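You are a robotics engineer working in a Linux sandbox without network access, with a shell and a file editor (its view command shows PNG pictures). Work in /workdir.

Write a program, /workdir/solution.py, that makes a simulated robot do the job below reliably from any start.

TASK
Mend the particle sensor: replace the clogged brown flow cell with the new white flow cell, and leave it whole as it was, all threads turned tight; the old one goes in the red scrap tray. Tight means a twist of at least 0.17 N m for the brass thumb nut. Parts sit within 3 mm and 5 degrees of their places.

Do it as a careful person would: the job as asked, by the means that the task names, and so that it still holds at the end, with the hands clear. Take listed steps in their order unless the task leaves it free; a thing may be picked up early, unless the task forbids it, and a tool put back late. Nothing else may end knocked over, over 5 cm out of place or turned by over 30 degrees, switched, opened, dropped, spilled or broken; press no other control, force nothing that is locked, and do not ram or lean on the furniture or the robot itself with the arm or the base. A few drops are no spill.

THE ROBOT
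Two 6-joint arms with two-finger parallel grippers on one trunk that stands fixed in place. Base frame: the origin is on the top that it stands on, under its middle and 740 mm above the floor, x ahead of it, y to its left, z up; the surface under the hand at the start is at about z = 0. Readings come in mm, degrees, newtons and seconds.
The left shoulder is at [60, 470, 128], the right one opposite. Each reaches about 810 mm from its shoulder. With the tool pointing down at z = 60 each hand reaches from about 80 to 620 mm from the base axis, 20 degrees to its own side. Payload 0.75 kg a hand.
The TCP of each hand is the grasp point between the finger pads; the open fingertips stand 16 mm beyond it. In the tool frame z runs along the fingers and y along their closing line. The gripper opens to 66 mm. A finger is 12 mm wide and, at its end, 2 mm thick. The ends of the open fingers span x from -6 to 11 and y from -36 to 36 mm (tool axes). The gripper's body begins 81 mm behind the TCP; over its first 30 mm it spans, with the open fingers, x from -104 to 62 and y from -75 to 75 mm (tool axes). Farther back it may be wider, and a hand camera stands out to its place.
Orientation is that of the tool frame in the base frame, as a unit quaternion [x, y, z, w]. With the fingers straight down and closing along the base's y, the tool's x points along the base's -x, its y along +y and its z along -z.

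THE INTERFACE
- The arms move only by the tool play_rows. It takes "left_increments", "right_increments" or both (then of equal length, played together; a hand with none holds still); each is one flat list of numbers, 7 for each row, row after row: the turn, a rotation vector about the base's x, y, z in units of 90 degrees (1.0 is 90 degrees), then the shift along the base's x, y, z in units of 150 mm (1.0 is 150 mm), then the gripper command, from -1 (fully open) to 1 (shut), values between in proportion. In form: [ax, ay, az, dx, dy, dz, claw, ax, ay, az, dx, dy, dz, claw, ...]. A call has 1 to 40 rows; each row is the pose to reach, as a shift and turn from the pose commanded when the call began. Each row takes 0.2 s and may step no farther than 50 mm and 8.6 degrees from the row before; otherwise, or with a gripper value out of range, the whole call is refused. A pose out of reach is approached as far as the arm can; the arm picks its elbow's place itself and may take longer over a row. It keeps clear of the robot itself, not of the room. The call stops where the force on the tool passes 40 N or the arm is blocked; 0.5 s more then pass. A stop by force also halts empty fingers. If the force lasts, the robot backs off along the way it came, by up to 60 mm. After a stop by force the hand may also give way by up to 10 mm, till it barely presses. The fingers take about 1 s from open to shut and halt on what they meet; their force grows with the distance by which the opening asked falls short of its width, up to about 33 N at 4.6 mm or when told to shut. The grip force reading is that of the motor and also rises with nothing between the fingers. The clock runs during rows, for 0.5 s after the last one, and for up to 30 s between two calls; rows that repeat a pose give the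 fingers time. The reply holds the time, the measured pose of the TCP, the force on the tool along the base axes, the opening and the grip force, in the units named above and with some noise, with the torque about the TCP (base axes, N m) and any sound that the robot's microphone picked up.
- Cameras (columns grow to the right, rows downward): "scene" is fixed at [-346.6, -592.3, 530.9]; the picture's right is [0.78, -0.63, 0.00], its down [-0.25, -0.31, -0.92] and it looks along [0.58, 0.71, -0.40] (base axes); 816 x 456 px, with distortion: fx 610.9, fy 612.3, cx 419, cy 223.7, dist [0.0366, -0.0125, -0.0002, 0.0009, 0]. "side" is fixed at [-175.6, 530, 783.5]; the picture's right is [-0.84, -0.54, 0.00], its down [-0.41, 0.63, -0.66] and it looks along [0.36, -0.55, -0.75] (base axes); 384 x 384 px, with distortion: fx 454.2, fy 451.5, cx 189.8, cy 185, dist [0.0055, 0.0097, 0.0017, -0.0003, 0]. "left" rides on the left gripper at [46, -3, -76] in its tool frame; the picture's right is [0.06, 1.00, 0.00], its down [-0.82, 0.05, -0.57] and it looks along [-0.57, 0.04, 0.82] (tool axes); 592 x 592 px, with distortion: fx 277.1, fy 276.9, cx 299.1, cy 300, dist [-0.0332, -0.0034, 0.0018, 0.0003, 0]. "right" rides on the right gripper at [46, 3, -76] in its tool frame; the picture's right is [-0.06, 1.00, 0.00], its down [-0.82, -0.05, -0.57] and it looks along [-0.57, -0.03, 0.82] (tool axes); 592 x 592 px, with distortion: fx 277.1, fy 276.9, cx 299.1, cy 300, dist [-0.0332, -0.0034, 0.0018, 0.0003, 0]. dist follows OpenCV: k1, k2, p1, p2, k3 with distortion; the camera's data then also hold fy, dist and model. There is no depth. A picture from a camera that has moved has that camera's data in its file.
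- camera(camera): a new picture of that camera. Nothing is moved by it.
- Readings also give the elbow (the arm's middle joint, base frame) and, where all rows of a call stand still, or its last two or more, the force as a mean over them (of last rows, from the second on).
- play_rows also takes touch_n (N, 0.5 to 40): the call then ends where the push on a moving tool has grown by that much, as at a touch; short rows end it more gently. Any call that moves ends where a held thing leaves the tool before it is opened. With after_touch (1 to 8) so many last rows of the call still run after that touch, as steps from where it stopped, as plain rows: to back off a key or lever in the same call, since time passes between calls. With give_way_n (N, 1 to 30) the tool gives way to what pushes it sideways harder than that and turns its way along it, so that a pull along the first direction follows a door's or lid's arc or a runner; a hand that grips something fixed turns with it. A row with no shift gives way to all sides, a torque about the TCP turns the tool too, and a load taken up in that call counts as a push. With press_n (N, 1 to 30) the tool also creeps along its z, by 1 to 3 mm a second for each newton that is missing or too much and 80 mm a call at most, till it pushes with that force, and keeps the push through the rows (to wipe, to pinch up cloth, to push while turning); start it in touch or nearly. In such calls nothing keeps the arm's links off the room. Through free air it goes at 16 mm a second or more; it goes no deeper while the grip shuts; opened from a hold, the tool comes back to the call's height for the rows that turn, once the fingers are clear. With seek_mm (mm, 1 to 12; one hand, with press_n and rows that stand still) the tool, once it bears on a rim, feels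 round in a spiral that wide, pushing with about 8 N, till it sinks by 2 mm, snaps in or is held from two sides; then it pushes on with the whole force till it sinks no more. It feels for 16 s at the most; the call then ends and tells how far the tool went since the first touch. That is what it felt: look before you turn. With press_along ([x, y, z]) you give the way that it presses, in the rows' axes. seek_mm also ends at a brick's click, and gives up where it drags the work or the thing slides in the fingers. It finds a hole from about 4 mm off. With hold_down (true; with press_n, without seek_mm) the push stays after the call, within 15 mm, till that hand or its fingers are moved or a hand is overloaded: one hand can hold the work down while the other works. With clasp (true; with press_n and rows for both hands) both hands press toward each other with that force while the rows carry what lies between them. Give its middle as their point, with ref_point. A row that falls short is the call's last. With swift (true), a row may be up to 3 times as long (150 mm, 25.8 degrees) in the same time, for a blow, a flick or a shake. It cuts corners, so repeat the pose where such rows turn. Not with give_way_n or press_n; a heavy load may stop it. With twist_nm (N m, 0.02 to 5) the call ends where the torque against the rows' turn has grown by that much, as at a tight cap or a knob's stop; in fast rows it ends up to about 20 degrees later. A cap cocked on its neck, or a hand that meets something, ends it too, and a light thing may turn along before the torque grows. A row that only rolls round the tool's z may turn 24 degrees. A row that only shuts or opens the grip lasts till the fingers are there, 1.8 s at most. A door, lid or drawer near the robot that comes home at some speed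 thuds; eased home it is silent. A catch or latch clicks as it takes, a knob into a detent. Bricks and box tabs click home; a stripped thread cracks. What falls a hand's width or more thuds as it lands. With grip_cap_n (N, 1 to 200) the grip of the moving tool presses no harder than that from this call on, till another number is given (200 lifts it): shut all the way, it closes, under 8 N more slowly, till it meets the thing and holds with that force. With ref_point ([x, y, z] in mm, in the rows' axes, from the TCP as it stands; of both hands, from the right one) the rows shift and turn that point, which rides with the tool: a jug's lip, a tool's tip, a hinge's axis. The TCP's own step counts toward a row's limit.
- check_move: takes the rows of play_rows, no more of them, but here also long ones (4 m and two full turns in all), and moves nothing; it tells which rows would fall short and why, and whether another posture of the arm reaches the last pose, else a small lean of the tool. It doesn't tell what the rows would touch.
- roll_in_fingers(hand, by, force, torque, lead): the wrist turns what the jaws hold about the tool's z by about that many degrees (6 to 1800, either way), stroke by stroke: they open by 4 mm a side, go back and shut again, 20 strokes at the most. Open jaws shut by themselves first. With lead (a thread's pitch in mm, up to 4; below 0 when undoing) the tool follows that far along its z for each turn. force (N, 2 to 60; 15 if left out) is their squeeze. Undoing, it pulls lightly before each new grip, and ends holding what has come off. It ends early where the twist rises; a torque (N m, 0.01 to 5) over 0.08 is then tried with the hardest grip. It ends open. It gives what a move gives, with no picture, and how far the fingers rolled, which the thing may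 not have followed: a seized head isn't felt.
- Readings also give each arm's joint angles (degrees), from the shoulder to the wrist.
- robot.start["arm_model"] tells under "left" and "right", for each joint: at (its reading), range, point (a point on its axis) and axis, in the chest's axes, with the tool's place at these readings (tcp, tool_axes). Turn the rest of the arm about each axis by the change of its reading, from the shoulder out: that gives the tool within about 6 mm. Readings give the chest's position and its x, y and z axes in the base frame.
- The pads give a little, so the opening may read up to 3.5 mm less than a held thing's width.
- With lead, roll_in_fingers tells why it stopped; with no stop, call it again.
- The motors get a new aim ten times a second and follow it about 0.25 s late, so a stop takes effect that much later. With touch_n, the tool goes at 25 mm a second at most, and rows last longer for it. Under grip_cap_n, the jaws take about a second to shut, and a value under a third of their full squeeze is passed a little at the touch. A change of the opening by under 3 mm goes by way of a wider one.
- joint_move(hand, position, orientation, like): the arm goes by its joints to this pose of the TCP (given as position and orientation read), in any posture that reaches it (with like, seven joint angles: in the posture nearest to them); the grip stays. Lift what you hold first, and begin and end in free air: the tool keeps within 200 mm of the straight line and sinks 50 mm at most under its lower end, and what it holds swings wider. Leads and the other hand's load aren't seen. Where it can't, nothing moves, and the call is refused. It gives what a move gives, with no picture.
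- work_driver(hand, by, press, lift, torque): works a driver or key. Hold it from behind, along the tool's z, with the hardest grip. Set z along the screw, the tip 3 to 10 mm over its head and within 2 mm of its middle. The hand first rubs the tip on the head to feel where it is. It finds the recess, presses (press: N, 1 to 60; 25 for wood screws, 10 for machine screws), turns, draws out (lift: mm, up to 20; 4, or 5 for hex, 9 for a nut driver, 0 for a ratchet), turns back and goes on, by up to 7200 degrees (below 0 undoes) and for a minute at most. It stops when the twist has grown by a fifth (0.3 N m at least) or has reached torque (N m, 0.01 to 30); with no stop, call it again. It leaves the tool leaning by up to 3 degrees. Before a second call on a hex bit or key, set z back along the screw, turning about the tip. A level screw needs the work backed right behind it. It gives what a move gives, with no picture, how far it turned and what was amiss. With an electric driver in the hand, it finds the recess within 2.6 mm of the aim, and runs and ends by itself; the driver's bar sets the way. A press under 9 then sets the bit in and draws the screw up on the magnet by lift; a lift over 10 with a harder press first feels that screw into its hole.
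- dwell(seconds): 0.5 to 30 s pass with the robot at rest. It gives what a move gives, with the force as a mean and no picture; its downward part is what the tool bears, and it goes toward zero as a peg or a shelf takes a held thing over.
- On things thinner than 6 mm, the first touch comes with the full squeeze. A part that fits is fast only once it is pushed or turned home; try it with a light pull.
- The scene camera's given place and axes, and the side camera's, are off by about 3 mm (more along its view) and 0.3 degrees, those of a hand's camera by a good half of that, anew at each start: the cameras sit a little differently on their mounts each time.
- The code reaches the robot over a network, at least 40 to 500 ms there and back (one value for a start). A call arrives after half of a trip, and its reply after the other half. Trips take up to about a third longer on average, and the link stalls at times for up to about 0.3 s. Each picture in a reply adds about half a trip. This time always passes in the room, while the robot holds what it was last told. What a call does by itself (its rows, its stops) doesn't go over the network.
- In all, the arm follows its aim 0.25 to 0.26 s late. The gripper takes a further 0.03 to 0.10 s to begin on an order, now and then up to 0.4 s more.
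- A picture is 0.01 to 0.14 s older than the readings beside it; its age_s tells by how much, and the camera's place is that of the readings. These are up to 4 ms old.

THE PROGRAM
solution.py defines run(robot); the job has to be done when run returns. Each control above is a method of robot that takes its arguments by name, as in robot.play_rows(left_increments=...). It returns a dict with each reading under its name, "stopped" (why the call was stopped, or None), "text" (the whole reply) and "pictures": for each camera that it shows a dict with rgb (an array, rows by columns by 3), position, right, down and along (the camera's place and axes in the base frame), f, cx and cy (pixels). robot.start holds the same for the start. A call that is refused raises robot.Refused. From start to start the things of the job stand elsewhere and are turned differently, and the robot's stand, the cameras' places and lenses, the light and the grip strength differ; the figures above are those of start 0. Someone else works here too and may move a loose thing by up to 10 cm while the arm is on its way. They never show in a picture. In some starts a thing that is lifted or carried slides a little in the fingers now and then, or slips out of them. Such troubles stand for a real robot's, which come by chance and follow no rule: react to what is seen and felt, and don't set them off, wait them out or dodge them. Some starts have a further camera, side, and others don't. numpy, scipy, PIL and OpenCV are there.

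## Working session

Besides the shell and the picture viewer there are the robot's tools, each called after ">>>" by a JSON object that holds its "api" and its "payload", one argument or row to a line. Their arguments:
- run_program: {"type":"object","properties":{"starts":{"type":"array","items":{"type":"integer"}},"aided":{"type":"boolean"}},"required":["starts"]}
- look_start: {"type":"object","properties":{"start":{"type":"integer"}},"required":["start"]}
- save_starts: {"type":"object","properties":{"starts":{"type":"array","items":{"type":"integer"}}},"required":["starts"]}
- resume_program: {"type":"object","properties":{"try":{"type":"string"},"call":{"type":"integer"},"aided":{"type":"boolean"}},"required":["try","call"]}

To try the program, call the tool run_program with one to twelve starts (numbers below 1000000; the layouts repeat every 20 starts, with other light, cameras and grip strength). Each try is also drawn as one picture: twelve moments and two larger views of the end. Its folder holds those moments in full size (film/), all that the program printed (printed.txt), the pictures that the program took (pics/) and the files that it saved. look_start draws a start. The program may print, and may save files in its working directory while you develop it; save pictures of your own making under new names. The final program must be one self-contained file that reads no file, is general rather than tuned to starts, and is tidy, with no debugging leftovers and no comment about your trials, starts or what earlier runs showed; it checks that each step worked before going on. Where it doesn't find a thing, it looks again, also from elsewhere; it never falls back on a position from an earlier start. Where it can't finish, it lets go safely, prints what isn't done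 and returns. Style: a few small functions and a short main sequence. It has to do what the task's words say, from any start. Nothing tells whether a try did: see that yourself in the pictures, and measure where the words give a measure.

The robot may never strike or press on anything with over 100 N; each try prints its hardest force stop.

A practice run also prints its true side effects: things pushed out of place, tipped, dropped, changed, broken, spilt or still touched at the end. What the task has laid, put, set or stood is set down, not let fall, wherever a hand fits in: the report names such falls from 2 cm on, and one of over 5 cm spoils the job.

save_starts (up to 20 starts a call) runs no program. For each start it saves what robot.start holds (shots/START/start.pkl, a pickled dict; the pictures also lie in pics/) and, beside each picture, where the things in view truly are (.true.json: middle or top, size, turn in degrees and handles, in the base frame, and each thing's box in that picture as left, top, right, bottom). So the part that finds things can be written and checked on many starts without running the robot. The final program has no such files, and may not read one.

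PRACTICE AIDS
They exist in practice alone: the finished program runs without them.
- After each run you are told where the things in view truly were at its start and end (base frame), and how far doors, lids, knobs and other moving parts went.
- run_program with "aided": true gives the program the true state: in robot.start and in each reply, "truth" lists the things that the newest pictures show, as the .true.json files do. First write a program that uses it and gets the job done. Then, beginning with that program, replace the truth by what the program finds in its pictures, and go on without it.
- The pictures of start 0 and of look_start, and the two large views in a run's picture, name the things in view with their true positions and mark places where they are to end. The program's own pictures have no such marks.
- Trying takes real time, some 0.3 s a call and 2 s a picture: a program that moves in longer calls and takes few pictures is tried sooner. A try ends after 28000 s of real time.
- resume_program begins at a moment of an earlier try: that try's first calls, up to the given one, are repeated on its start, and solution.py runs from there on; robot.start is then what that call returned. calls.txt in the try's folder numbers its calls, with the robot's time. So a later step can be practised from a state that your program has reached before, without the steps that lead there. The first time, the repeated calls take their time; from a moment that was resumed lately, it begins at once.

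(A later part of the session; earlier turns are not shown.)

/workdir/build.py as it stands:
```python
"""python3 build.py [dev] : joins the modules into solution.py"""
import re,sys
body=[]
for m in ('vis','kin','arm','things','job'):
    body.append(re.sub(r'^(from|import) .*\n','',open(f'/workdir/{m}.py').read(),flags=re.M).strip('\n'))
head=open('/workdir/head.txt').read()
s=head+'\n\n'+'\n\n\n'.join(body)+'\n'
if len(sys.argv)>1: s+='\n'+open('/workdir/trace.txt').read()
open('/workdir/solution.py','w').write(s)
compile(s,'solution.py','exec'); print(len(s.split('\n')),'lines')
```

```bash
cd /workdir && sed -n 1,340p job.py
```

```text
from things import *
import itertools
import functools

CARRY = 114.0
TIGHT = 0.17
WRIST = 165.0
NUT_TRAVEL = 6.1
VANTAGES = [((150, 260), -70, 15), ((150, 260), -20, 15), ((170, 350), -60, -10),
            ((130, 170), -90, 0), ((240, 220), -110, 0), ((70, 230), -120, 0), ((200, 330), 10, 0)]
STANCES = [((0, 120, 200), -90), ((40, 70, 160), -135), ((0, 60, 150), -90), ((-40, 70, 160), -45),
           ((-45, 40, 150), 0), ((-60, 170, 150), -70)]


def up(T, mm):
    return moved(T, (0, 0, mm))


def backed(tool, mm):
    """A tool's pose raised in the plane between its fingers."""
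    way = np.cross(np.cross(tool[:3, 1], (0, 0, 1)), tool[:3, 1])
    return moved(tool, mm * way / np.linalg.norm(way))


@functools.lru_cache
def hand_points(opening):
    """Points on the fingers, the gripper's body and the camera, in the tool's frame."""
    across, face, side, z = lattice(np.linspace(0, 1, 4), (0, 1), (-1, 1), (16, 11, 5, -3, -13, -25, -40, -55, -70)).T
    flare = np.interp(-z, (-16, 36), (0, 20))
    fingers = np.c_[across * (17 + 2 * flare) - 6 - flare, side * (opening / 2 + face * (2 + flare)), z]
    rail = lattice(np.linspace(-32, 32, 5), np.linspace(-75, 75, 11), (-80, -110))
    bracket = lattice(np.linspace(-104, -44, 5), np.linspace(-30, 30, 5), (-95, -140))
    return np.vstack([fingers, rail, bracket, lattice((46, 64), (-22, 0, 22), (-62, -90))])


def room(tool, opening, things):
    """How far a hand keeps from these things; nothing if it meets the bench."""
    points = apply(tool, hand_points(round(opening)))
    return min(t.clearance(points) for t in things) if points[:, 2].min() > 0 else 0


def own_body(arm):
    """The robot's arm feet and mast, where this arm reckons them."""
    feet = [Thing("arm", ARM_FOOT, pose=arm.base() @ frame((60, y, 0))) for y in (470, -470)]
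    return feet + [Thing("mast", MAST, pose=arm.base())]


class Bench:
    """What is known of the things on the bench, in the sensor's frame, and the ways of looking at them."""

    def __init__(self, robot):
        self.arms = [Arm(robot, hand) for hand in ("left", "right")]
        self.sensor = Thing("sensor", CLOSED, "blue", flat_face(88, (28, 90)), np.eye(4), np.arange(-75, 91, 15))
        self.tray = Thing("scrap tray", TRAY, "red", flat_face(20, (50, 65)), None, np.arange(0, 180, 30))
        self.leaflet = Thing("leaflet", LEAFLET, "white", LEAFLET_FACE, None, np.arange(-45, 46, 15))
        self.nuts = [Part("thumb nut", NUT, "brass", 20.5, 8, frame((0, y, 88)), 45) for y in (-74, 74)]
        self.hood = Part("hood", HOOD, "blue", 47, 12, frame((0, 0, 30)))
        self.bar = Part("keeper bar", BAR, "red", 19.5, 12, frame((0, 0, 68)))
        self.old = Part("brown flow cell", CELL, "brown", 50, 16, frame((0, 0, 18)), 180)
        self.new = Part("white flow cell", CELL + WINDOWS, "white", 50, 16, frame((0, 0, 18)), 180)
        self.new.pose = None
        self.parts = [*self.nuts, self.hood, self.bar, self.old, self.new]
        self.things = [self.sensor, self.tray, self.leaflet, *self.parts]

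    def others(self, thing):
        return [t for t in self.things if t is not thing and t.pose is not None]

    def in_the_way(self, thing):
        return [(t.shape, t.pose) for t in self.others(thing) if t is self.sensor or t in self.parts]

    def area(self, T=None, reach=130):
        """The bench within the arms' reach, or the part of it round a pose."""
        if T is not None:
            return T[0, 3] - reach, T[0, 3] + reach, T[1, 3] - reach, T[1, 3] + reach
        x, y = self.arms[0].base()[:2, 3]
        return x - 70, x + 520, y - 480, y + 480

    def look(self, arm):
        view = arm.look()
        if arm.bench is None:
            arm.bench = bench_tint(view)
        view.bench = arm.bench
        for part in self.parts:
            if arm.part is part:
                part.pose = arm.tool() @ part.held
        return view

    def travel(self, arm, goal, within=None):
        """Up, across above everything, and down to a pose; the other arm makes room first."""
        for other in self.arms:
            if other is not arm and other.busy:
                self.withdraw(other)
        arm.busy = True
        height = CARRY + (arm.part.grip_height if arm.part else 26)
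        here = arm.tool()
        if np.hypot(*(goal - here)[:2, 3]) > 12 or np.abs(gap_between(goal, here)[3:]).max() > 12:
            if here[2, 3] < height - 4:
                arm.go(up(here, height - here[2, 3]))
            if goal[2, 3] < height - 4:
                arm.go(up(goal, height - goal[2, 3]))
        arm.go(goal, within=within)

    def vantage(self, arm, k):
        (x, y), yaw, lean = VANTAGES[k]
        return arm.base() @ downward((x, arm.side * y, 250), arm.side * yaw, lean)

    def withdraw(self, arm):
        arm.go(up(arm.tool(), max(0, CARRY + 26 - arm.tool()[2, 3])))
        arm.go(self.vantage(arm, 2), step=45)
        arm.busy = False

    def look_from(self, arm, T):
        self.travel(arm, T)
        return self.look(arm)

    def spot_sensor(self, arm, view):
        """Look for the closed sensor in a picture taken by an arm that knows only roughly where it is."""
        for T in scan(self.sensor, [view], [], self.area(np.eye(4))):
            guesses = [nudged(T, np.r_[0, 0, dz, 0, 0, turn]) for dz, turn in lattice(range(-30, 31, 15), range(-12, 13, 4))]
            T, share, cov = max((fit_pose(view, CLOSED, G, (30, 30, 30, 8, 8, 8), reaches=(5, 3, 2, 2, 2))
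                                 for G in search_pose(view, CLOSED, guesses, 44)), key=lambda fit: fit[1])
            if share > 0.8 and abs(T[2, 3]) < 60 and T[2, 2] > 0.97:
                arm.expect(T)
                arm.sighted(view, T, cov)
                return True
        return False

    def sight(self, arm, view, pixels=0):
        """Let the arm learn where it truly is from a picture of the sensor."""
        shape, others = self.sensor.shape, [] if self.sensor.shape is CLOSED else self.in_the_way(self.sensor)
        T = search_pose(view, shape, [np.eye(4)], pixels)[0] if pixels else np.eye(4)
        T, share, cov = fit_pose(view, shape, T, (20, 20, 20, 5, 5, 5) if pixels else (3, 3, 3, 1, 1, 1), others,
                                 (5, 3, 2, 2))
        if share > 0.7:
            arm.sighted(view, T, cov)
            arm.place_view(view)
        return share > 0.7

    def calibrate(self, arm):
        """Let an arm learn its errors by looking at the sensor from all round; gives the pictures."""
        views = []
        for (x, y, z), yaw in STANCES * 2:
            poses = (downward((x, arm.side * (y + more), z), arm.side * yaw) for more in range(0, 300, 20))
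            T = next((T for T in poses if arm.effort(T) < 1.5 and room(T, OPEN, own_body(arm)) > 15), None)
            if T is not None and len(arm.sightings) < len(STANCES):
                views.append(self.look_from(arm, T))
                if not (arm.sightings and self.sight(arm, views[-1], pixels=24)):
                    self.spot_sensor(arm, arm.place_view(views[-1]))
        if len(arm.sightings) < 4:
            raise Trouble(f"the {arm.hand} camera doesn't make out the sensor")
        return views

    def overview(self):
        """Pictures from the vantages till they show the hood, apart from the leaflet's drawings; and its place."""
        wide = []
        for k in range(len(VANTAGES)):
            for arm in self.arms:
                arm.go(self.vantage(arm, k), step=45)
                wide.append((arm, self.look(arm)))
            if k > 1:
                views = [view for _, view in wide]
                self.leaflet.pose = next(scan(self.leaflet, views, [], self.area()), None)
                for place in lumps(self.hood, views, [], [], self.area(), step=8):
                    if self.leaflet.pose is None or self.leaflet.distance(place) > 50:
                        return wide, frame((*place[:2], 0))
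        raise Trouble("the sensor isn't to be seen")

    def survey(self):
        """Find the sensor, let both arms learn their errors at it, and find the loose things."""
        for arm in self.arms:
            arm.settle()
        (wide, rough), close = self.overview(), []
        for arm in self.arms:
            arm.expect(rough)
            close += [(arm, view) for view in self.calibrate(arm)]
            rough = inv(arm.base())
        self.things += own_body(arm)
        self.sensor.shape, self.sensor.colour = OPENED, None
        wide, close = ([arm.place_view(view) for arm, view in views] for views in (wide, close))
        self.leaflet.pose = next(scan(self.leaflet, wide, self.others(self.leaflet), self.area()), None)
        self.find_tray(wide)
        self.locate(self.new, wide + close)

    def look_about(self):
        """Pictures from one vantage after another, by the hands that are free."""
        for k in range(len(VANTAGES)):
            for arm in self.arms:
                if not arm.part:
                    yield self.look_from(arm, self.vantage(arm, k))

    def look_round(self, place):
        """Pictures of a place from three sides, as far as an arm gets there."""
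        ring = [frame((*place[:2], 150), (0, 0, yaw)) @ downward((-55, 0, 0)) for yaw in range(0, 360, 30)]
        ring = [T for T in ring if room(T, OPEN, self.others(None)) > 15]
        arm = min(self.arms, key=lambda arm: sum(min(3, arm.effort(T)) for T in ring))
        ring = sorted((T for T in ring if arm.effort(T) < 2), key=lambda T: arm.readings_for(T)[5])
        arm.grip(OPEN)
        return [self.look_from(arm, ring[k * len(ring) // 6]) for k in (1, 3, 5) if len(ring) > 2]

    def find_tray(self, views):
        """Find the tray in the pictures at hand, or else in further ones."""
        for views in itertools.chain([views], ([view] for view in self.look_about())):
            for self.tray.pose in scan(self.tray, views, self.others(self.tray), self.area()):
                return
        raise Trouble("the scrap tray isn't to be seen")

    def recognise(self, part, views, place):
        """The pose of a part near a place, and how well the pictures bear it out. It is sought standing or
        lying level, and then also leaning, if there is something to lean on."""
        others, area = self.in_the_way(part), self.area(frame(place), 25 + part.size.max() / 2)
        small, best = [view.shrunk(min(1, 70 / part.size.max())) for view in views], (0, None)
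        for middle in lumps(part, views, self.others(part), others, area, step=4)[:1]:
            beside = min(t.distance(middle) for t in self.others(part)) < 0.7 * part.size.max()
            for leaning in (False, True)[:1 + beside]:
                guesses = [moved(T, middle) for T in part.attitudes() if level(T) != leaning]
                for screens, keep in (((), 60), (others, 8)):
                    guesses = search_jointly(small, part.shape, guesses, middle, screens, keep)
                fits = [fit_jointly(small + views, part.shape, G, others) for G in guesses]
                best = max([best] + [(np.average(sorted(shares[-3:]), weights=(1, 2, 2)), T) for T, shares in fits],
                           key=lambda fit: fit[0])
                if best[0] > 0.8:
                    break
        return best

    def examine(self, part, place):
        """Look at a place from several sides; if the part is there, take its pose."""
        views = self.look_round(place)
        share, T = self.recognise(part, views, place) if views else (0, None)
        if share > 0.64:
            part.lay(part.likeliest(T))
        return share > 0.64

    def locate(self, part, views=()):
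        """Find a part by its colour in the pictures at hand or round where it was, or else further afield."""
        views, tried = list(views or self.look_round(part.middle())), []

        def promising(place):
            drawn = self.leaflet.pose is not None and self.leaflet.distance(place) < 8
            return not drawn and all(np.linalg.norm(place - old) > 20 for old in tried)

        for further in itertools.chain([[]], ([view] for view in self.look_about())):
            views += further
            places = lumps(part, views, self.others(part), self.in_the_way(part), self.area()) if views else []
            for place in list(filter(promising, places))[:1 if further else 2]:
                tried.append(place)
                if self.examine(part, place):
                    return
        raise Trouble(f"the {part.name} isn't to be seen")

    def check(self, arm, part, pixels=14):
        """Look whether a part is still about where it was, and take its pose afresh."""
        view, others = self.look(arm), self.in_the_way(part)
        if on_sensor(part.pose):
            self.sight(arm, view)
        guesses, spread = [part.pose], (2, 2, 2, 1.5, 1.5, 2)
        if not part.seated():
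            turned = [nudged(part.pose, np.r_[np.zeros(5), yaw]) for yaw in (-4, 0, 4)]
            guesses += search_pose(view, part.shape, turned, pixels, others, height=part.middle()[2])
            tilt = 0.4 if level(part.pose) else 3
            spread = (10, 10, 0.3 if part.round else 2.5, tilt, tilt, 10)
        T, share, _ = max((fit_pose(view, part.shape, G, spread, others, (4, 3, 2, 2)) for G in guesses),
                          key=lambda fit: fit[1])
        if share > 0.55:
            part.lay(T)
        return share > 0.55

    def pinpoint(self, arm, nut):
        """Measure exactly where a nut stands on the hood, between the fingers."""
        view = self.look(arm)
        self.sight(arm, view)
        view.free[:] = 1
        T = search_pose(view, NUT, [nut.pose], 16, height=nut.pose[2, 3] + 15)[0]
        nut.pose, share, _ = fit_pose(view, NUT, T, (3, 3, 0.02, 0.02, 0.02, 1), (), (4, 3, 2, 2))
        if share < 0.45:
            raise Trouble("the thumb nut doesn't stand on the hood")

    def regard(self, arm):
        """See how the part lies in the fingers now; it can slide between the pads and turn about their axis."""
        part, view = arm.part, self.look(arm)
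        own = copy.copy(view)
        own.T, own.free = arm.eye(), np.ones_like(view.free)
        pitches = [0] if part.round else range(-16, 17, 4)
        slides = [frame((0, 0, dz), (0, pitch, 0)) @ part.held for dz, pitch in lattice((-4, 0, 4, 8), pitches)]
        fits = []
        for k, G in enumerate([part.held] + search_pose(own, part.shape, slides, 16, keep=3)):
            d = gap_between(G @ arm.hold, np.eye(4))
            prior = frame(d[:3] * [1, 0, 1], (0, d[4], 0)) @ inv(arm.hold)
            T, share, _ = fit_pose(own, part.shape, G, (3, 1.5, 3, 0.4, 0.1 if part.round else 3, 0.4), (), (4, 3, 2, 2), prior)
            fits.append((share + 0.08 * (k == 0), T))
        share, held = max(fits, key=lambda fit: fit[0])
        if share > 0.66:
            part.held = held
        part.pose = arm.tool() @ part.held
        return view


def effort(bench, arm, part, T, hold):
    """What it costs to have the hand on a part that lies at T: for lack of room, and for stretching."""
    tool, home = T @ hold, part.seated(T)
    free = room(tool, part.opening(hold), [t for t in bench.others(part) if not (home and on_sensor(t.pose))])
    strain = arm.effort(tool, bench.others(part)) if free > 2 else np.inf
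    if strain == np.inf:
        return np.inf
    inward = -T[1, 3] / 2 if home and part.round else 0
    return max(strain, arm.effort(moved(tool, (0, inward, CARRY - T[2, 3])))) + max(0, 25 - free) / 6 + 8 / free


def plan(bench, part, goals, holding=None):
    """The cheapest arm, hold and goal for moving a part, or None; ways that went wrong before cost more."""
    holds = part.holds * bool(upright(part.pose)) + ([] if goals is at_seat or part.seated() else part.makeshifts(part.pose))
    ways = [(0, holding, holding.hold)] if holding else [
        (cost + effort(bench, arm, part, part.pose, hold) + sum(a is arm and np.allclose(h, hold) for a, h in part.failed),
         arm, hold) for arm in bench.arms for cost, hold in holds]
    least, best, goals = np.inf, None, sorted(goals(bench, part), key=lambda goal: goal[0])
    for first, arm, hold in sorted(ways, key=lambda way: way[0]):
        for second, goal in goals:
            if first + second >= least:
                break
            cost = first + second + effort(bench, arm, part, goal, hold)
            if cost < least:
                least, best = cost, (arm, hold, goal)
    return best


def free_spots(bench, part):
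    """Places to set a part down, each with a cost: roomy, near its seat and well within an arm's reach."""
    base, rests = bench.arms[0].base(), part.rests()
    half = np.abs(np.vstack([apply(T, part.outline) for _, T in rests])).max(0)
    long = half[1] > 2 * half[0]
    rim = lattice(np.linspace(-half[0], half[0], 3), np.linspace(-half[1], half[1], 7), [12])
    spots = lattice(np.arange(0, 420, 15), np.arange(-420, 421, 15), (0, 45, 90, -45) if long else [0])
    poses = np.array([base @ frame((x, y, 0), (0, 0, yaw)) for x, y, yaw in spots])
    X = rim @ poses[:, :3, :3].transpose(0, 2, 1) + poses[:, None, :3, 3]
    reach = np.hypot(spots[:, 0] - 60, np.abs(spots[:, 1]) - 470)
    cost = np.hypot(*(poses - part.seat)[:, :2, 3].T) / 100 + np.abs(spots[:, 2]) / 150 + np.maximum(0, reach - 480) / 40
    cost[(apply(inv(base), X)[..., 0].min(1) < -40) | (reach < 190)] = np.inf
    for other in bench.others(part):
        free = other.distance(X).min(1)
        wanted = 90 if other is bench.new else 50
        cost += np.where(free > 18, np.maximum(0, wanted - free) / 20, np.inf)
```

```bash
cd /workdir && sed -n 341,700p job.py
```

```text
    if bench.leaflet.pose is not None:
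        cost[apply(inv(bench.leaflet.pose), X)[..., 0].max(1) > -18] = np.inf
    goals = []
    while len(goals) < 18 and cost.min() < np.inf:
        k = cost.argmin()
        goals.append((cost[k], on_bench(poses[k], 0)))
        cost[np.abs(spots - spots[k]).max(1) < 50] = np.inf
    yaws = [0] if long else range(0, 360, 90 if len(rests) == 1 else 45)
    return [(cost + more, T @ frame(turn=(0, 0, yaw)) @ rest) for cost, T in goals for yaw in yaws for more, rest in rests]


def stopovers(bench, part, goals):
    """Free spots, at a higher cost where it is hard to bring the part on to a goal, or to stand it up."""
    fit = [(arm, hold) for arm in bench.arms for _, hold in part.holds
           if any(effort(bench, arm, part, T, hold) < np.inf for _, T in goals)]
    spots = []
    for cost, T in free_spots(bench, part):
        ways = fit if upright(T) else [(arm, hold) for arm in bench.arms for more, hold in part.makeshifts(T)
                                       if hold[2, 2] < -0.6 and more < 7]
        spots.append((cost + 8 * all(effort(bench, arm, part, T, hold) > 4 for arm, hold in ways), T))
    return spots


def in_tray(bench, part):
    return [(cost, up(bench.tray.pose, 4) @ frame(turn=(0, 0, yaw)) @ rest)
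            for yaw in range(0, 360, 30) for cost, rest in part.rests()]


def at_seat(bench, part):
    return [(0, T) for T in part.alike(part.seat)]


def lower(arm, start, way, step=3.0):
    """From a pose, go straight down in short steps till something bears the tool. False if nothing does."""
    for depth in np.arange(step, way + step, step):
        before = arm.tool()[2, 3]
        done = arm.follow(arm.path(up(start, -depth), 35)[-1:], free=False)
        z = arm.tool()[2, 3]
        if not done or before - z < 0.4 * step and z - start[2, 3] + depth + max(0, arm.push) / 3 > 6.5:
            return True
    return False


def holding(arm):
    return arm.opening == 0 and abs(arm.gap - arm.width + 0.5) < 2.2


def over_stud(arm, nut, turned, wrist):
    """The tool's pose for gripping a nut that stands so many degrees from tight, with the wrist wound thus."""
    T = up(nut.seat, np.clip(turned / 360, 0, NUT_TRAVEL)) @ downward((0, 0, nut.grip_height))
    return T @ frame(turn=(0, 0, wrist - arm.readings_for(T)[5] * arm.chain.spin))


def regrip(arm, nut, turned, wrist):
    arm.grip(arm.width + 13)
    arm.roll(wrist - arm.wound())
    goal = over_stud(arm, nut, turned, wrist)
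    if arm.off(goal) > 1.1:
        arm.go(goal, within=1)
    arm.grip(0)
    if not holding(arm):
        raise Trouble("the thumb nut isn't on its stud")


def comes_off(arm):
    """Pull lightly at what the fingers hold; let go of the pull if it stays."""
    start = arm.tool()
    for pull in (4, 8):
        arm.follow(arm.path(up(start, pull), 35)[-1:], free=False)
        if arm.tool()[2, 3] - start[2, 3] > 3.5:
            return True
    arm.follow(arm.path(start, 35)[-1:], free=False)
    arm.relax()
    return False


def unscrew(arm, nut):
    for stroke in range(14):
        regrip(arm, nut, stroke * 2 * WRIST, WRIST)
        arm.roll(-2 * WRIST)
        if stroke >= nut.strokes - 1 and comes_off(arm):
            nut.strokes = 1
            return
    raise Trouble("the thumb nut doesn't come off")


def twist(arm):
    return arm.reply[arm.hand + "_wrist_torque"][2]


def tighten(arm, idle):
    """Turn on in small steps, reading the twist. The greatest twist that two readings in a row bore out."""
    twists = [0.0, 0.0]
    while len(twists) < 20 and arm.wound() < WRIST and min(twists[-2:]) < 1.5 * TIGHT:
        arm.roll(2 if twists[-1] > TIGHT else 5)
        twists.append(twist(arm) - idle)
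    return max(map(min, twists, twists[1:]))


def screw_on(arm, nut, left):
    """Run a nut down its stud, about so many degrees, and tighten it."""
    arm.part, idle = None, [0.0]
    for _ in range(12):
        nut.pose = up(nut.seat, max(0, left / 360))
        regrip(arm, nut, left, -WRIST)
        if arm.roll(2 * WRIST, step=23.5 if left > 400 else 9, twist_nm=0.2):
            idle.append(twist(arm))
        elif tighten(arm, np.median(idle)) > 1.3 * TIGHT:
            if left - (arm.wound() + WRIST) > 360:
                raise Trouble("the thumb nut binds before it is down")
            return
        left -= arm.wound() + WRIST
    raise Trouble("the thumb nut doesn't get tight")


def pick(bench, part, goals):
    """Take a part up, in a way that suits one of the goals; gives the arm and that goal."""
    for _ in range(6):
        way = plan(bench, part, goals)
        if way is None:
            return None
        (arm, hold, goal), expected = way, part.pose
        arm.hold, arm.width = hold, part.width(hold)
        arm.settle()
        arm.grip(part.opening(hold))
        bench.travel(arm, backed(part.pose @ hold, 50))
        if not bench.check(arm, part, pixels=30):
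            bench.locate(part)
        elif np.abs(gap_between(part.pose, expected)).max() < 12:
            arm.go(backed(part.pose @ hold, 24), within=1.5)
            if bench.check(arm, part) and np.abs(gap_between(part.pose, expected)).max() < 15:
                break
    else:
        raise Trouble(f"the {part.name} isn't where the hand looks for it")
    if part.round and part.seated():
        arm.go(part.seat @ hold, step=12)
        unscrew(arm, part)
    else:
        arm.go(squared(part.pose) @ hold, step=12, within=1)
        arm.grip(0)
    if not holding(arm):
        raise Trouble(f"the fingers didn't get the {part.name}")
    arm.part, part.held = part, inv(hold)
    arm.draw(part.entry + 8 if on_sensor(part.pose) else 12)
    bench.regard(arm)
    return arm, goal


def let_go(bench, arm, part, pose):
    if not part.round or not on_sensor(pose):
        arm.relax()
    arm.part = None
    part.lay(pose)
    arm.grip(part.opening(arm.hold))
    arm.go(up(arm.tool(), 45), step=20)
    if not bench.check(arm, part):
        raise Trouble(f"the {part.name} doesn't stand where it was put")


def tip_over(bench, arm, part):
    """Lay a flat part that stands on edge down, by pushing at its top with shut fingers."""
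    arm.grip(0)
    way, middle = -part.pose[:3, 2], part.middle()
    start = downward(middle - 26 * way + (0, 0, 16 + part.size[0] / 4), heading(arm.tool()))
    for T, step in ((up(start, 25), 20), (start, 12), (moved(start, 38 * way), 5), (moved(start, 38 * way + (0, 0, 40)), 20)):
        arm.go(T, step)
    bench.locate(part)


def set_down(bench, arm, part, goal):
    bench.travel(arm, up(goal, 40) @ inv(part.held))
    bench.regard(arm)
    arm.go(up(goal, 11) @ inv(part.held), step=15, within=2)
    if not lower(arm, arm.tool(), 27):
        raise Trouble(f"nothing bears the {part.name}")
    let_go(bench, arm, part, moved(goal, (arm.tool() @ part.held - goal)[:3, 3]))
    if part.flat and abs(part.pose[2, 2]) < 0.3:
        tip_over(bench, arm, part)


def scrap(bench, arm, part, goal):
    """Stand a part in the tray, wherever that is by the time the hand gets there."""
    for _ in range(4):
        before = bench.tray.pose
        bench.travel(arm, up(goal, CARRY - 4) @ inv(part.held))
        bench.find_tray([bench.look(arm)])
        way = plan(bench, part, in_tray, arm)
        if way is None:
            break
        if np.hypot(*(bench.tray.pose - before)[:2, 3]) < 15:
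            return set_down(bench, arm, part, moved(goal, (bench.tray.pose - before)[:3, 3]))
        goal = way[2]
    raise Trouble("the hand doesn't get over the scrap tray")


def insert(bench, arm, part, goal):
    """Lead a part onto its guides and down to its seat."""
    def height():
        return (arm.tool() @ part.held - goal)[2, 3]

    bench.travel(arm, up(goal, part.entry + 14) @ inv(part.held))
    for _ in range(4):
        for gap, within in ((7, 2), (3.5, 0.7)):
            bench.sight(arm, bench.regard(arm))
            over = up(goal, part.entry + gap) @ inv(part.held)
            arm.go(over, step=12, within=within)
        lower(arm, over, part.entry + 12)
        if height() > part.entry / 3:
            arm.seek()
        if height() < part.entry / 3:
            let_go(bench, arm, part, goal)
            if np.abs(gap_between(part.pose, goal)).max() > 3:
                raise Trouble(f"the {part.name} doesn't sit right")
            return
        arm.draw(part.entry + 10 - height())
    raise Trouble(f"the {part.name} doesn't go home")


def square_up(bench, arm, nut, goal):
    """Stand a held nut on the hood beside its stud and grip it afresh, so that it sits square and at a known depth."""
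    over = moved(goal, (0, -goal[1, 3] / 2, 9)) @ inv(nut.held)
    bench.travel(arm, over)
    if not lower(arm, over, 21):
        raise Trouble("the hood doesn't bear the thumb nut")
    arm.relax()
    arm.part, nut.pose = None, on_bench(arm.tool() @ nut.held, goal[2, 3])
    arm.grip(arm.width + 10)
    bench.pinpoint(arm, nut)
    arm.go(nut.pose @ arm.hold, within=1)
    arm.grip(0)
    bench.pinpoint(arm, nut)
    arm.part, nut.held = nut, inv(arm.tool()) @ nut.pose
    arm.go(up(arm.tool(), 15), step=12)


def start_thread(bench, arm, nut, goal):
    """Put a held nut on its stud and give it a first stroke. The degrees turned, or 0 if the thread didn't take."""
    arm.go(up(goal, 14) @ inv(nut.held), step=12)
    bench.sight(arm, bench.look(arm))
    over = up(goal, 10.5) @ inv(nut.held)
    arm.go(over, step=12, within=0.7)
    lower(arm, over, 12, step=2)
    if (arm.tool() @ nut.held - goal)[2, 3] > NUT_TRAVEL + 0.4:
        arm.seek()
        arm.follow(arm.path(up(goal, NUT_TRAVEL - 3) @ inv(nut.held), 35)[-1:], free=False)
    start = arm.wound()
    arm.roll(WRIST - start, twist_nm=0.2)
    return 0 if comes_off(arm) else arm.wound() - start


def fasten(bench, arm, nut, goal):
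    goal = over_stud(arm, nut, 0, -WRIST + 8) @ inv(arm.hold)
    for _ in range(6):
        square_up(bench, arm, nut, goal)
        turned = start_thread(bench, arm, nut, goal)
        if turned:
            break
        arm.draw(12)
        bench.regard(arm)
    else:
        raise Trouble("the thumb nut's thread doesn't take")
    screw_on(arm, nut, NUT_TRAVEL * 360 - turned)
    let_go(bench, arm, nut, nut.seat)
    if nut.pose[2, 3] > nut.seat[2, 3] + 3.5:
        raise Trouble("the thumb nut isn't down")


def free_hands(bench):
    """Set down what is still held, and bring the hands up; gives the parts that have slipped from them."""
    lost = []
    for arm in bench.arms:
        part = arm.part
        if part and arm.gap > arm.width - 5:
            arm.draw(max(0, CARRY + part.grip_height - arm.tool()[2, 3]))
            way = plan(bench, part, free_spots, arm)
            if way is None:
                raise Trouble(f"there is no place for the {part.name}")
            set_down(bench, arm, part, way[2])
        elif arm.busy:
            if part:
                arm.part, part.pose = None, on_bench(arm.tool() @ part.held, 0)
                lost.append(part)
            arm.settle()
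            arm.grip(min(OPEN, arm.gap + 14))
            arm.go(up(arm.tool(), max(0, CARRY + 26 - arm.tool()[2, 3])))
    return lost


def move(bench, part, goals, put):
    """Bring a part to one of its goals, by way of the bench if no hold serves both ends; start over on trouble."""
    troubled = False
    for _ in range(10):
        try:
            for lost in free_hands(bench) if troubled else ():
                bench.locate(lost)
            troubled = False
            taken = pick(bench, part, goals)
            if taken:
                return put(bench, taken[0], part, taken[1])
            if goals is in_tray and (np.abs(apply(inv(bench.tray.pose), part.middle())) < (42, 57, 40)).all():
                return
            taken = pick(bench, part, lambda *_: stopovers(bench, part, goals(bench, part)))
            if taken is None:
                bench.locate(part)
                raise Trouble(f"no hand gets at the {part.name}")
            set_down(bench, taken[0], part, taken[1])
        except Trouble as trouble:
            print(f"{trouble}; trying again")
            part.failed += [(arm, arm.hold) for arm in bench.arms if arm.busy and arm.hold is not None]
            troubled = True
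    raise Trouble(f"the {part.name} couldn't be moved")


def run(robot):
    bench = Bench(robot)
    steps = [("take off", part, free_spots, set_down) for part in (*bench.nuts, bench.hood, bench.bar)]
    steps += [("scrap", bench.old, in_tray, scrap)]
    steps += [("put in", part, at_seat, insert) for part in (bench.new, bench.bar, bench.hood)]
    steps += [("tighten", nut, at_seat, fasten) for nut in bench.nuts]
    try:
        bench.survey()
        while steps:
            move(bench, *steps[0][1:])
            steps.pop(0)
        print("The sensor is mended.")
    except (Trouble, robot.Refused) as trouble:
        print(f"Stopped: {trouble}. Not done:", ", ".join(f"{verb} the {part.name}" for verb, part, *_ in steps))
    try:
        if steps:
            free_hands(bench)
        for arm in bench.arms:
            if arm.busy:
                bench.withdraw(arm)
    except (Trouble, robot.Refused) as trouble:
        print(f"The hands aren't clear: {trouble}.")
```

```bash
cd /workdir && cat trace.txt; cat summ.py; cat resume.json
```

```text
# ---- development tracing ----
import sys, time, pickle, traceback, functools
np.set_printoptions(precision=1, suppress=True, linewidth=250)
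class _D: troubles=0; tr=[]; depth=0; n=0; clock=0; bench=None; truth={}; S=None
class _Robot:
    def __init__(s,r): s.r=r; s.start=r.start; s.Refused=r.Refused
    def __getattr__(s,k):
        f=getattr(s.r,k)
        def g(**a):
            r=f(**a); _D.n+=1; _D.clock=r.get('clock',_D.clock); _D.last=r
            if _D.clock>1900 or _D.troubles>5: raise SystemError('dev clock cap')
            if 'truth' in r and k=='camera': _D.tr.append((_D.n,r['truth']))
            if r.get('heard') or r.get('stopped'): _log('!!',r.get('heard',''),(r.get('stopped') or '')[:110])
            for l in r.get('text','').split('\n'):
                if 'out of reach' in l or 'short' in l: _log('!!',l[:200])
            return r
        return g
def _log(*a): print(f'{_D.n:4d} {_D.clock:5.0f} '+' '*_D.depth+' '.join(_f(x) for x in a),file=_D.out)
def _f(x):
    if isinstance(x,np.ndarray): return (str(gap_between(x,np.eye(4))) if x.shape==(4,4) and x[2,2]>0 else f'tool{x[:3,3]}y{heading(x):.0f}' if x.shape==(4,4) else str(x) if x.size<22 else '..').replace('  ',' ').replace('  ',' ').replace('[ ','[')
    if isinstance(x,Arm): return x.hand[0].upper()
    if isinstance(x,Thing): return x.name.split()[0]
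    if isinstance(x,(float,np.floating)): return f'{x:.2f}'
    if isinstance(x,tuple): return '('+' '.join(_f(y) for y in x)+')'
    if isinstance(x,(Bench,View,list)): return ''
    return getattr(x,'__name__',str(x))
def _true(part):
    out=[]
    for t in _D.last.get('truth',[]):
        if part.name in t['name'] and 'centre' in t and _D.S is not None: out.append(f"T{(np.array(t['centre'][:2])-_D.S).tolist()}z{t['foot_top_z'][0]}y{t['yaw']+90}t{t['tilt']}".replace('.0',''))
    return ' '.join(out)
def _wrap(owner,name,before=None,after=None):
    f=owner[name] if isinstance(owner,dict) else getattr(owner,name)
    @functools.wraps(f)
    def g(*a,**k):
        if before: _log(name,*before(*a,**k)); _D.depth+=1
        try: r=f(*a,**k)
        except Trouble as e:
            if not hasattr(e,'told'): e.told=1; _D.troubles+=1+2*('to be seen' in str(e)); _log('TROUBLE in',name,str(e))
            raise
        finally:
            if before: _D.depth-=1
        if after: _log(name+':',*after(r,*a,**k))
        return r
    owner.__setitem__(name,g) if isinstance(owner,dict) else setattr(owner,name,g)
_G=globals(); _F=lambda a:(np.array(a.reply[a.hand+'_ft_force']),)
_args=lambda *a,**k:a
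for _n in ('set_down','scrap','insert','fasten','unscrew','screw_on','free_hands','let_go','square_up'): _wrap(_G,_n,_args)
def _checkpoint(bench,part,*a):
    _D.move+=1; _D.troubles=0; _D.rows=0; _D.drop=_D.drops.get(str(_D.move))
    pickle.dump((_D.n,_D.S,_state(bench)),open(f'state{_D.n}.pkl','wb')); return (part,*a,'cpu',time.process_time())
def _state(b):
    return ([{k:v for k,v in a.__dict__.items() if k not in('robot','reply','chain','part')} for a in b.arms],[t.pose for t in b.things])
_wrap(_G,'move',_checkpoint)
_wrap(_G,'plan',after=lambda r,*a,**k:(r and (r[0],r[1],f'lean{np.degrees(np.arccos(-r[1][2,2])):.0f}',r[2]),))
_wrap(_G,'lower',after=lambda r,a,*x,**k:(r,a.tool()@a.part.held,*_F(a),_true(a.part)))
_wrap(_G,'comes_off',after=lambda r,a:(r,a.tool(),*_F(a)))
_wrap(_G,'tighten',after=lambda r,a,i:(r,i,a.wound(),twist(a)))
_wrap(_G,'regrip',after=lambda r,a,n,t,w:(float(t),a.tool(),a.gap))
_wrap(Arm,'seek',after=lambda r,a:(a.tool()@a.part.held,*_F(a),_true(a.part)))
_wrap(Arm,'draw',after=lambda r,a,mm:(a.tool(),*_F(a)))
_wrap(Arm,'go',after=lambda r,a,T,**k:(a,T,'off',gap_between(a.tool(),T),k.get('within') or ''))
_wrap(Arm,'sighted',after=lambda r,a,v,T,c:(a,T,_D.share))
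_wrap(Bench,'spot_sensor',after=lambda r,b,a,v:(r,a.errors[15:]))
_wrap(Bench,'calibrate',after=lambda r,b,a:(a.errors,))
_wrap(Bench,'examine',lambda b,p,x:(p,x),after=lambda r,b,p,x:(r,p,p.pose if p.pose is not None else '',np.array(_D.joint)*100,_true(p)))
_wrap(Bench,'find_tray',after=lambda r,b,v:(b.tray.pose,_true(b.tray)))
_wrap(_G,'tip_over',_args)
_fj=fit_jointly; _D.joint=[0]; _D.jn=-1
def fit_jointly(*a,**k):
    r=_fj(*a,**k)
    if _D.jn!=_D.n or np.mean(r[1][-3:])>np.mean(_D.joint): _D.joint=r[1][-3:]; _D.jn=_D.n
    return r
_wrap(Bench,'check',after=lambda r,b,a,p,**k:(r,p,p.pose,_D.share,_true(p)))
_wrap(Bench,'regard',after=lambda r,b,a:(gap_between(a.part.held@a.hold,np.eye(4)),a.part.pose,np.array(_D.shares[-4:])*100,a.gap,_true(a.part)))
_wrap(Bench,'pinpoint',after=lambda r,b,a,p:(p.pose,_D.share,a.gap,_true(p)))
_wrap(_G,'start_thread',after=lambda r,*a:(r,))
_wrap(Bench,'survey',after=lambda r,b:(b.leaflet.pose,b.tray.pose,b.new.pose))
_wrap(Bench,'locate',lambda b,p,*a:(p,))
_fit=fit_pose; _D.shares=[]
def fit_pose(*a,**k):
    r=_fit(*a,**k); _D.share=r[1]; _D.shares.append(r[1]); return r
_look=Arm.look
def _lk(a):
    v=_look(a); _D.views.append((_D.n,a.hand,v.q,v.T.copy(),a.eye(),a.gap)); return v
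Arm.look=_lk; _D.views=[]
_run=run
_D.move=-1; _D.drops={}; _D.drop=None; _play=Arm.play
def _pl(a,aims,**k):
    if a.part and _D.drop is not None and a.opening==0:
        n=_D.drop-_D.rows; _D.rows+=len(aims)
        if n<len(aims):
            _D.drop=None; part,a.part=a.part,None; n=max(n,0); a.opening=0
            m=max(0,n-2); _play(a,aims[:m]) if m else None
            a.opening=min(OPEN,a.width+7); _play(a,aims[m:n+1]); _log('DROP',part,a.tool()@part.held,'row',_D.rows-len(aims)+n,'of call',n,len(aims))
            a.opening=0; a.part=part; _play(a,[a.aim]*5); aims=aims[n+1:]
            if not aims: return True
    return _play(a,aims,**k)
Arm.play=_pl
_follow=Arm.follow; _D.fol=[]
def _fw(a,path,free=True,**k):
    q0,lag,aim=a.q.copy(),a.lag.copy(),a.aim.copy(); r=_follow(a,path,free,**k)
    _D.fol.append((_D.n,a.hand,q0,np.array(path),free,k,lag,aim,a.aim.copy(),a.q.copy(),r,a.reply[a.hand+'_ft_force'])); return r
Arm.follow=_fw
def _resume(robot):
    import json
    cfg=json.load(open('/workdir/resume.json')); r=_Robot(robot); now=r.start
    r.start=pickle.load(open(f"/workdir/runs/{cfg['run']}/start.pkl",'rb'))
    b=Bench(r); _D.n,_D.S,(arms,poses)=pickle.load(open(f"/workdir/runs/{cfg['run']}/state{cfg['call']}.pkl",'rb'))
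    b.things+=[Thing("arm",ARM_FOOT),Thing("arm",ARM_FOOT),Thing("mast",MAST)]; b.sensor.shape=OPENED
    for a,d in zip(b.arms,arms): a.__dict__.update(d); a.take(now) if 'left_joint angles' in now else None
    for t,p in zip(b.things,poses): t.pose=p
    _D.move=cfg.get('move',0)-1; exec(open('/workdir/'+cfg['code']).read(),_G); experiment(r,b)
def run(robot):
    import os,json
    if os.path.exists('/workdir/drops.json'): _D.drops=json.load(open('/workdir/drops.json')).get(os.getcwd().split('start')[-1],{})
    _D.out=open('log.txt','w',1); _log('cwd',os.getcwd(),_D.drops); _D.last=robot.start; pickle.dump(robot.start,open('start.pkl','wb'))
    for t in robot.start.get('truth',[]):
        if 'hood' in t['name']: _D.S=np.array(t['centre'][:2])
    try: _run(_Robot(robot)) if robot.start.get('clock',0)<1 else _resume(robot)
    except BaseException: traceback.print_exc(file=_D.out); raise
    finally: _log('END cpu',time.process_time()); pickle.dump(_D.views,open('looks.pkl','wb')); pickle.dump(_D.fol,open('fol.pkl','wb')); pickle.dump((_D.S,_D.tr),open('truth.pkl','wb'))
"""python3 summ.py 021 : short digest of dev logs"""
import sys,glob,re,pickle,numpy as np
for d in sorted(glob.glob(f'runs/{sys.argv[1]}_start*'),key=lambda d:int(d.split('start')[1])):
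    L=open(d+'/log.txt').read().split('\n'); out=[]
    for l in L:
        w=l.split()
        if len(w)<3 or not w[0].isdigit(): continue
        if w[2]=='move': out.append(f"|{w[3][:2]}{w[1]}")
        elif w[2]=='plan:' and len(w)>3 and 'lean' in l: m=re.search(r'\((.).*?y(-?\d+) lean(\d+)',l); out.append(m[1]+(f"~{m[3]}" if m[3]!='0' else '') if m else '?')
        elif w[2]=='seek:': out.append('seek')
        elif w[2]=='start_thread:': out.append('ok' if float(w[3]) else 'MISS')
        elif w[2]=='tighten:': out.append('t'+w[3][1:])
        elif w[2]=='TROUBLE': out.append(f"[{w[0]} {' '.join(w[5:])}]")
        elif w[2]=='locate' and len(out): out.append('loc')
        elif w[2]=='DROP': out.append('DROP'+w[0])
        elif w[2]=='tip_over': out.append('tip')
        elif w[2]=='examine:' and (len(out) or w[3]!='True'): out.append('x'+w[3][0])
        elif w[2]=='!!' and 'force' in l: out.append('FORCE'+w[0])
        elif w[2]=='regard:':
            v=[float(x) for x in re.search(r'\[(.*?)\]',l)[1].split()]
            if abs(v[2])>4.5 or abs(v[4])>4 or abs(v[0])>3.5: out.append(f"slid({v[0]:.0f},{v[2]:.0f},{v[4]:.0f})")
    o=[]
    for x in out:
        if not o or o[-1]!=x: o.append(x)
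    print(d.split('start')[1],' '.join(o)[:int(sys.argv[2]) if len(sys.argv)>2 else 420])
{"run":"019_start8","start":8,"call":354,"code":"e1.py"}
```

```bash
cd /workdir && python3 build.py dev && python3 -m pyflakes solution.py 2>/dev/null | head; free -m; df -h /workdir | tail -1
```

```text
1671 lines
               total        used        free      shared  buff/cache   available
Mem:            3987         370        3533          13         309        3616
Swap:              0           0           0
/dev/vda        252G  5.1G   77G   7% /
```

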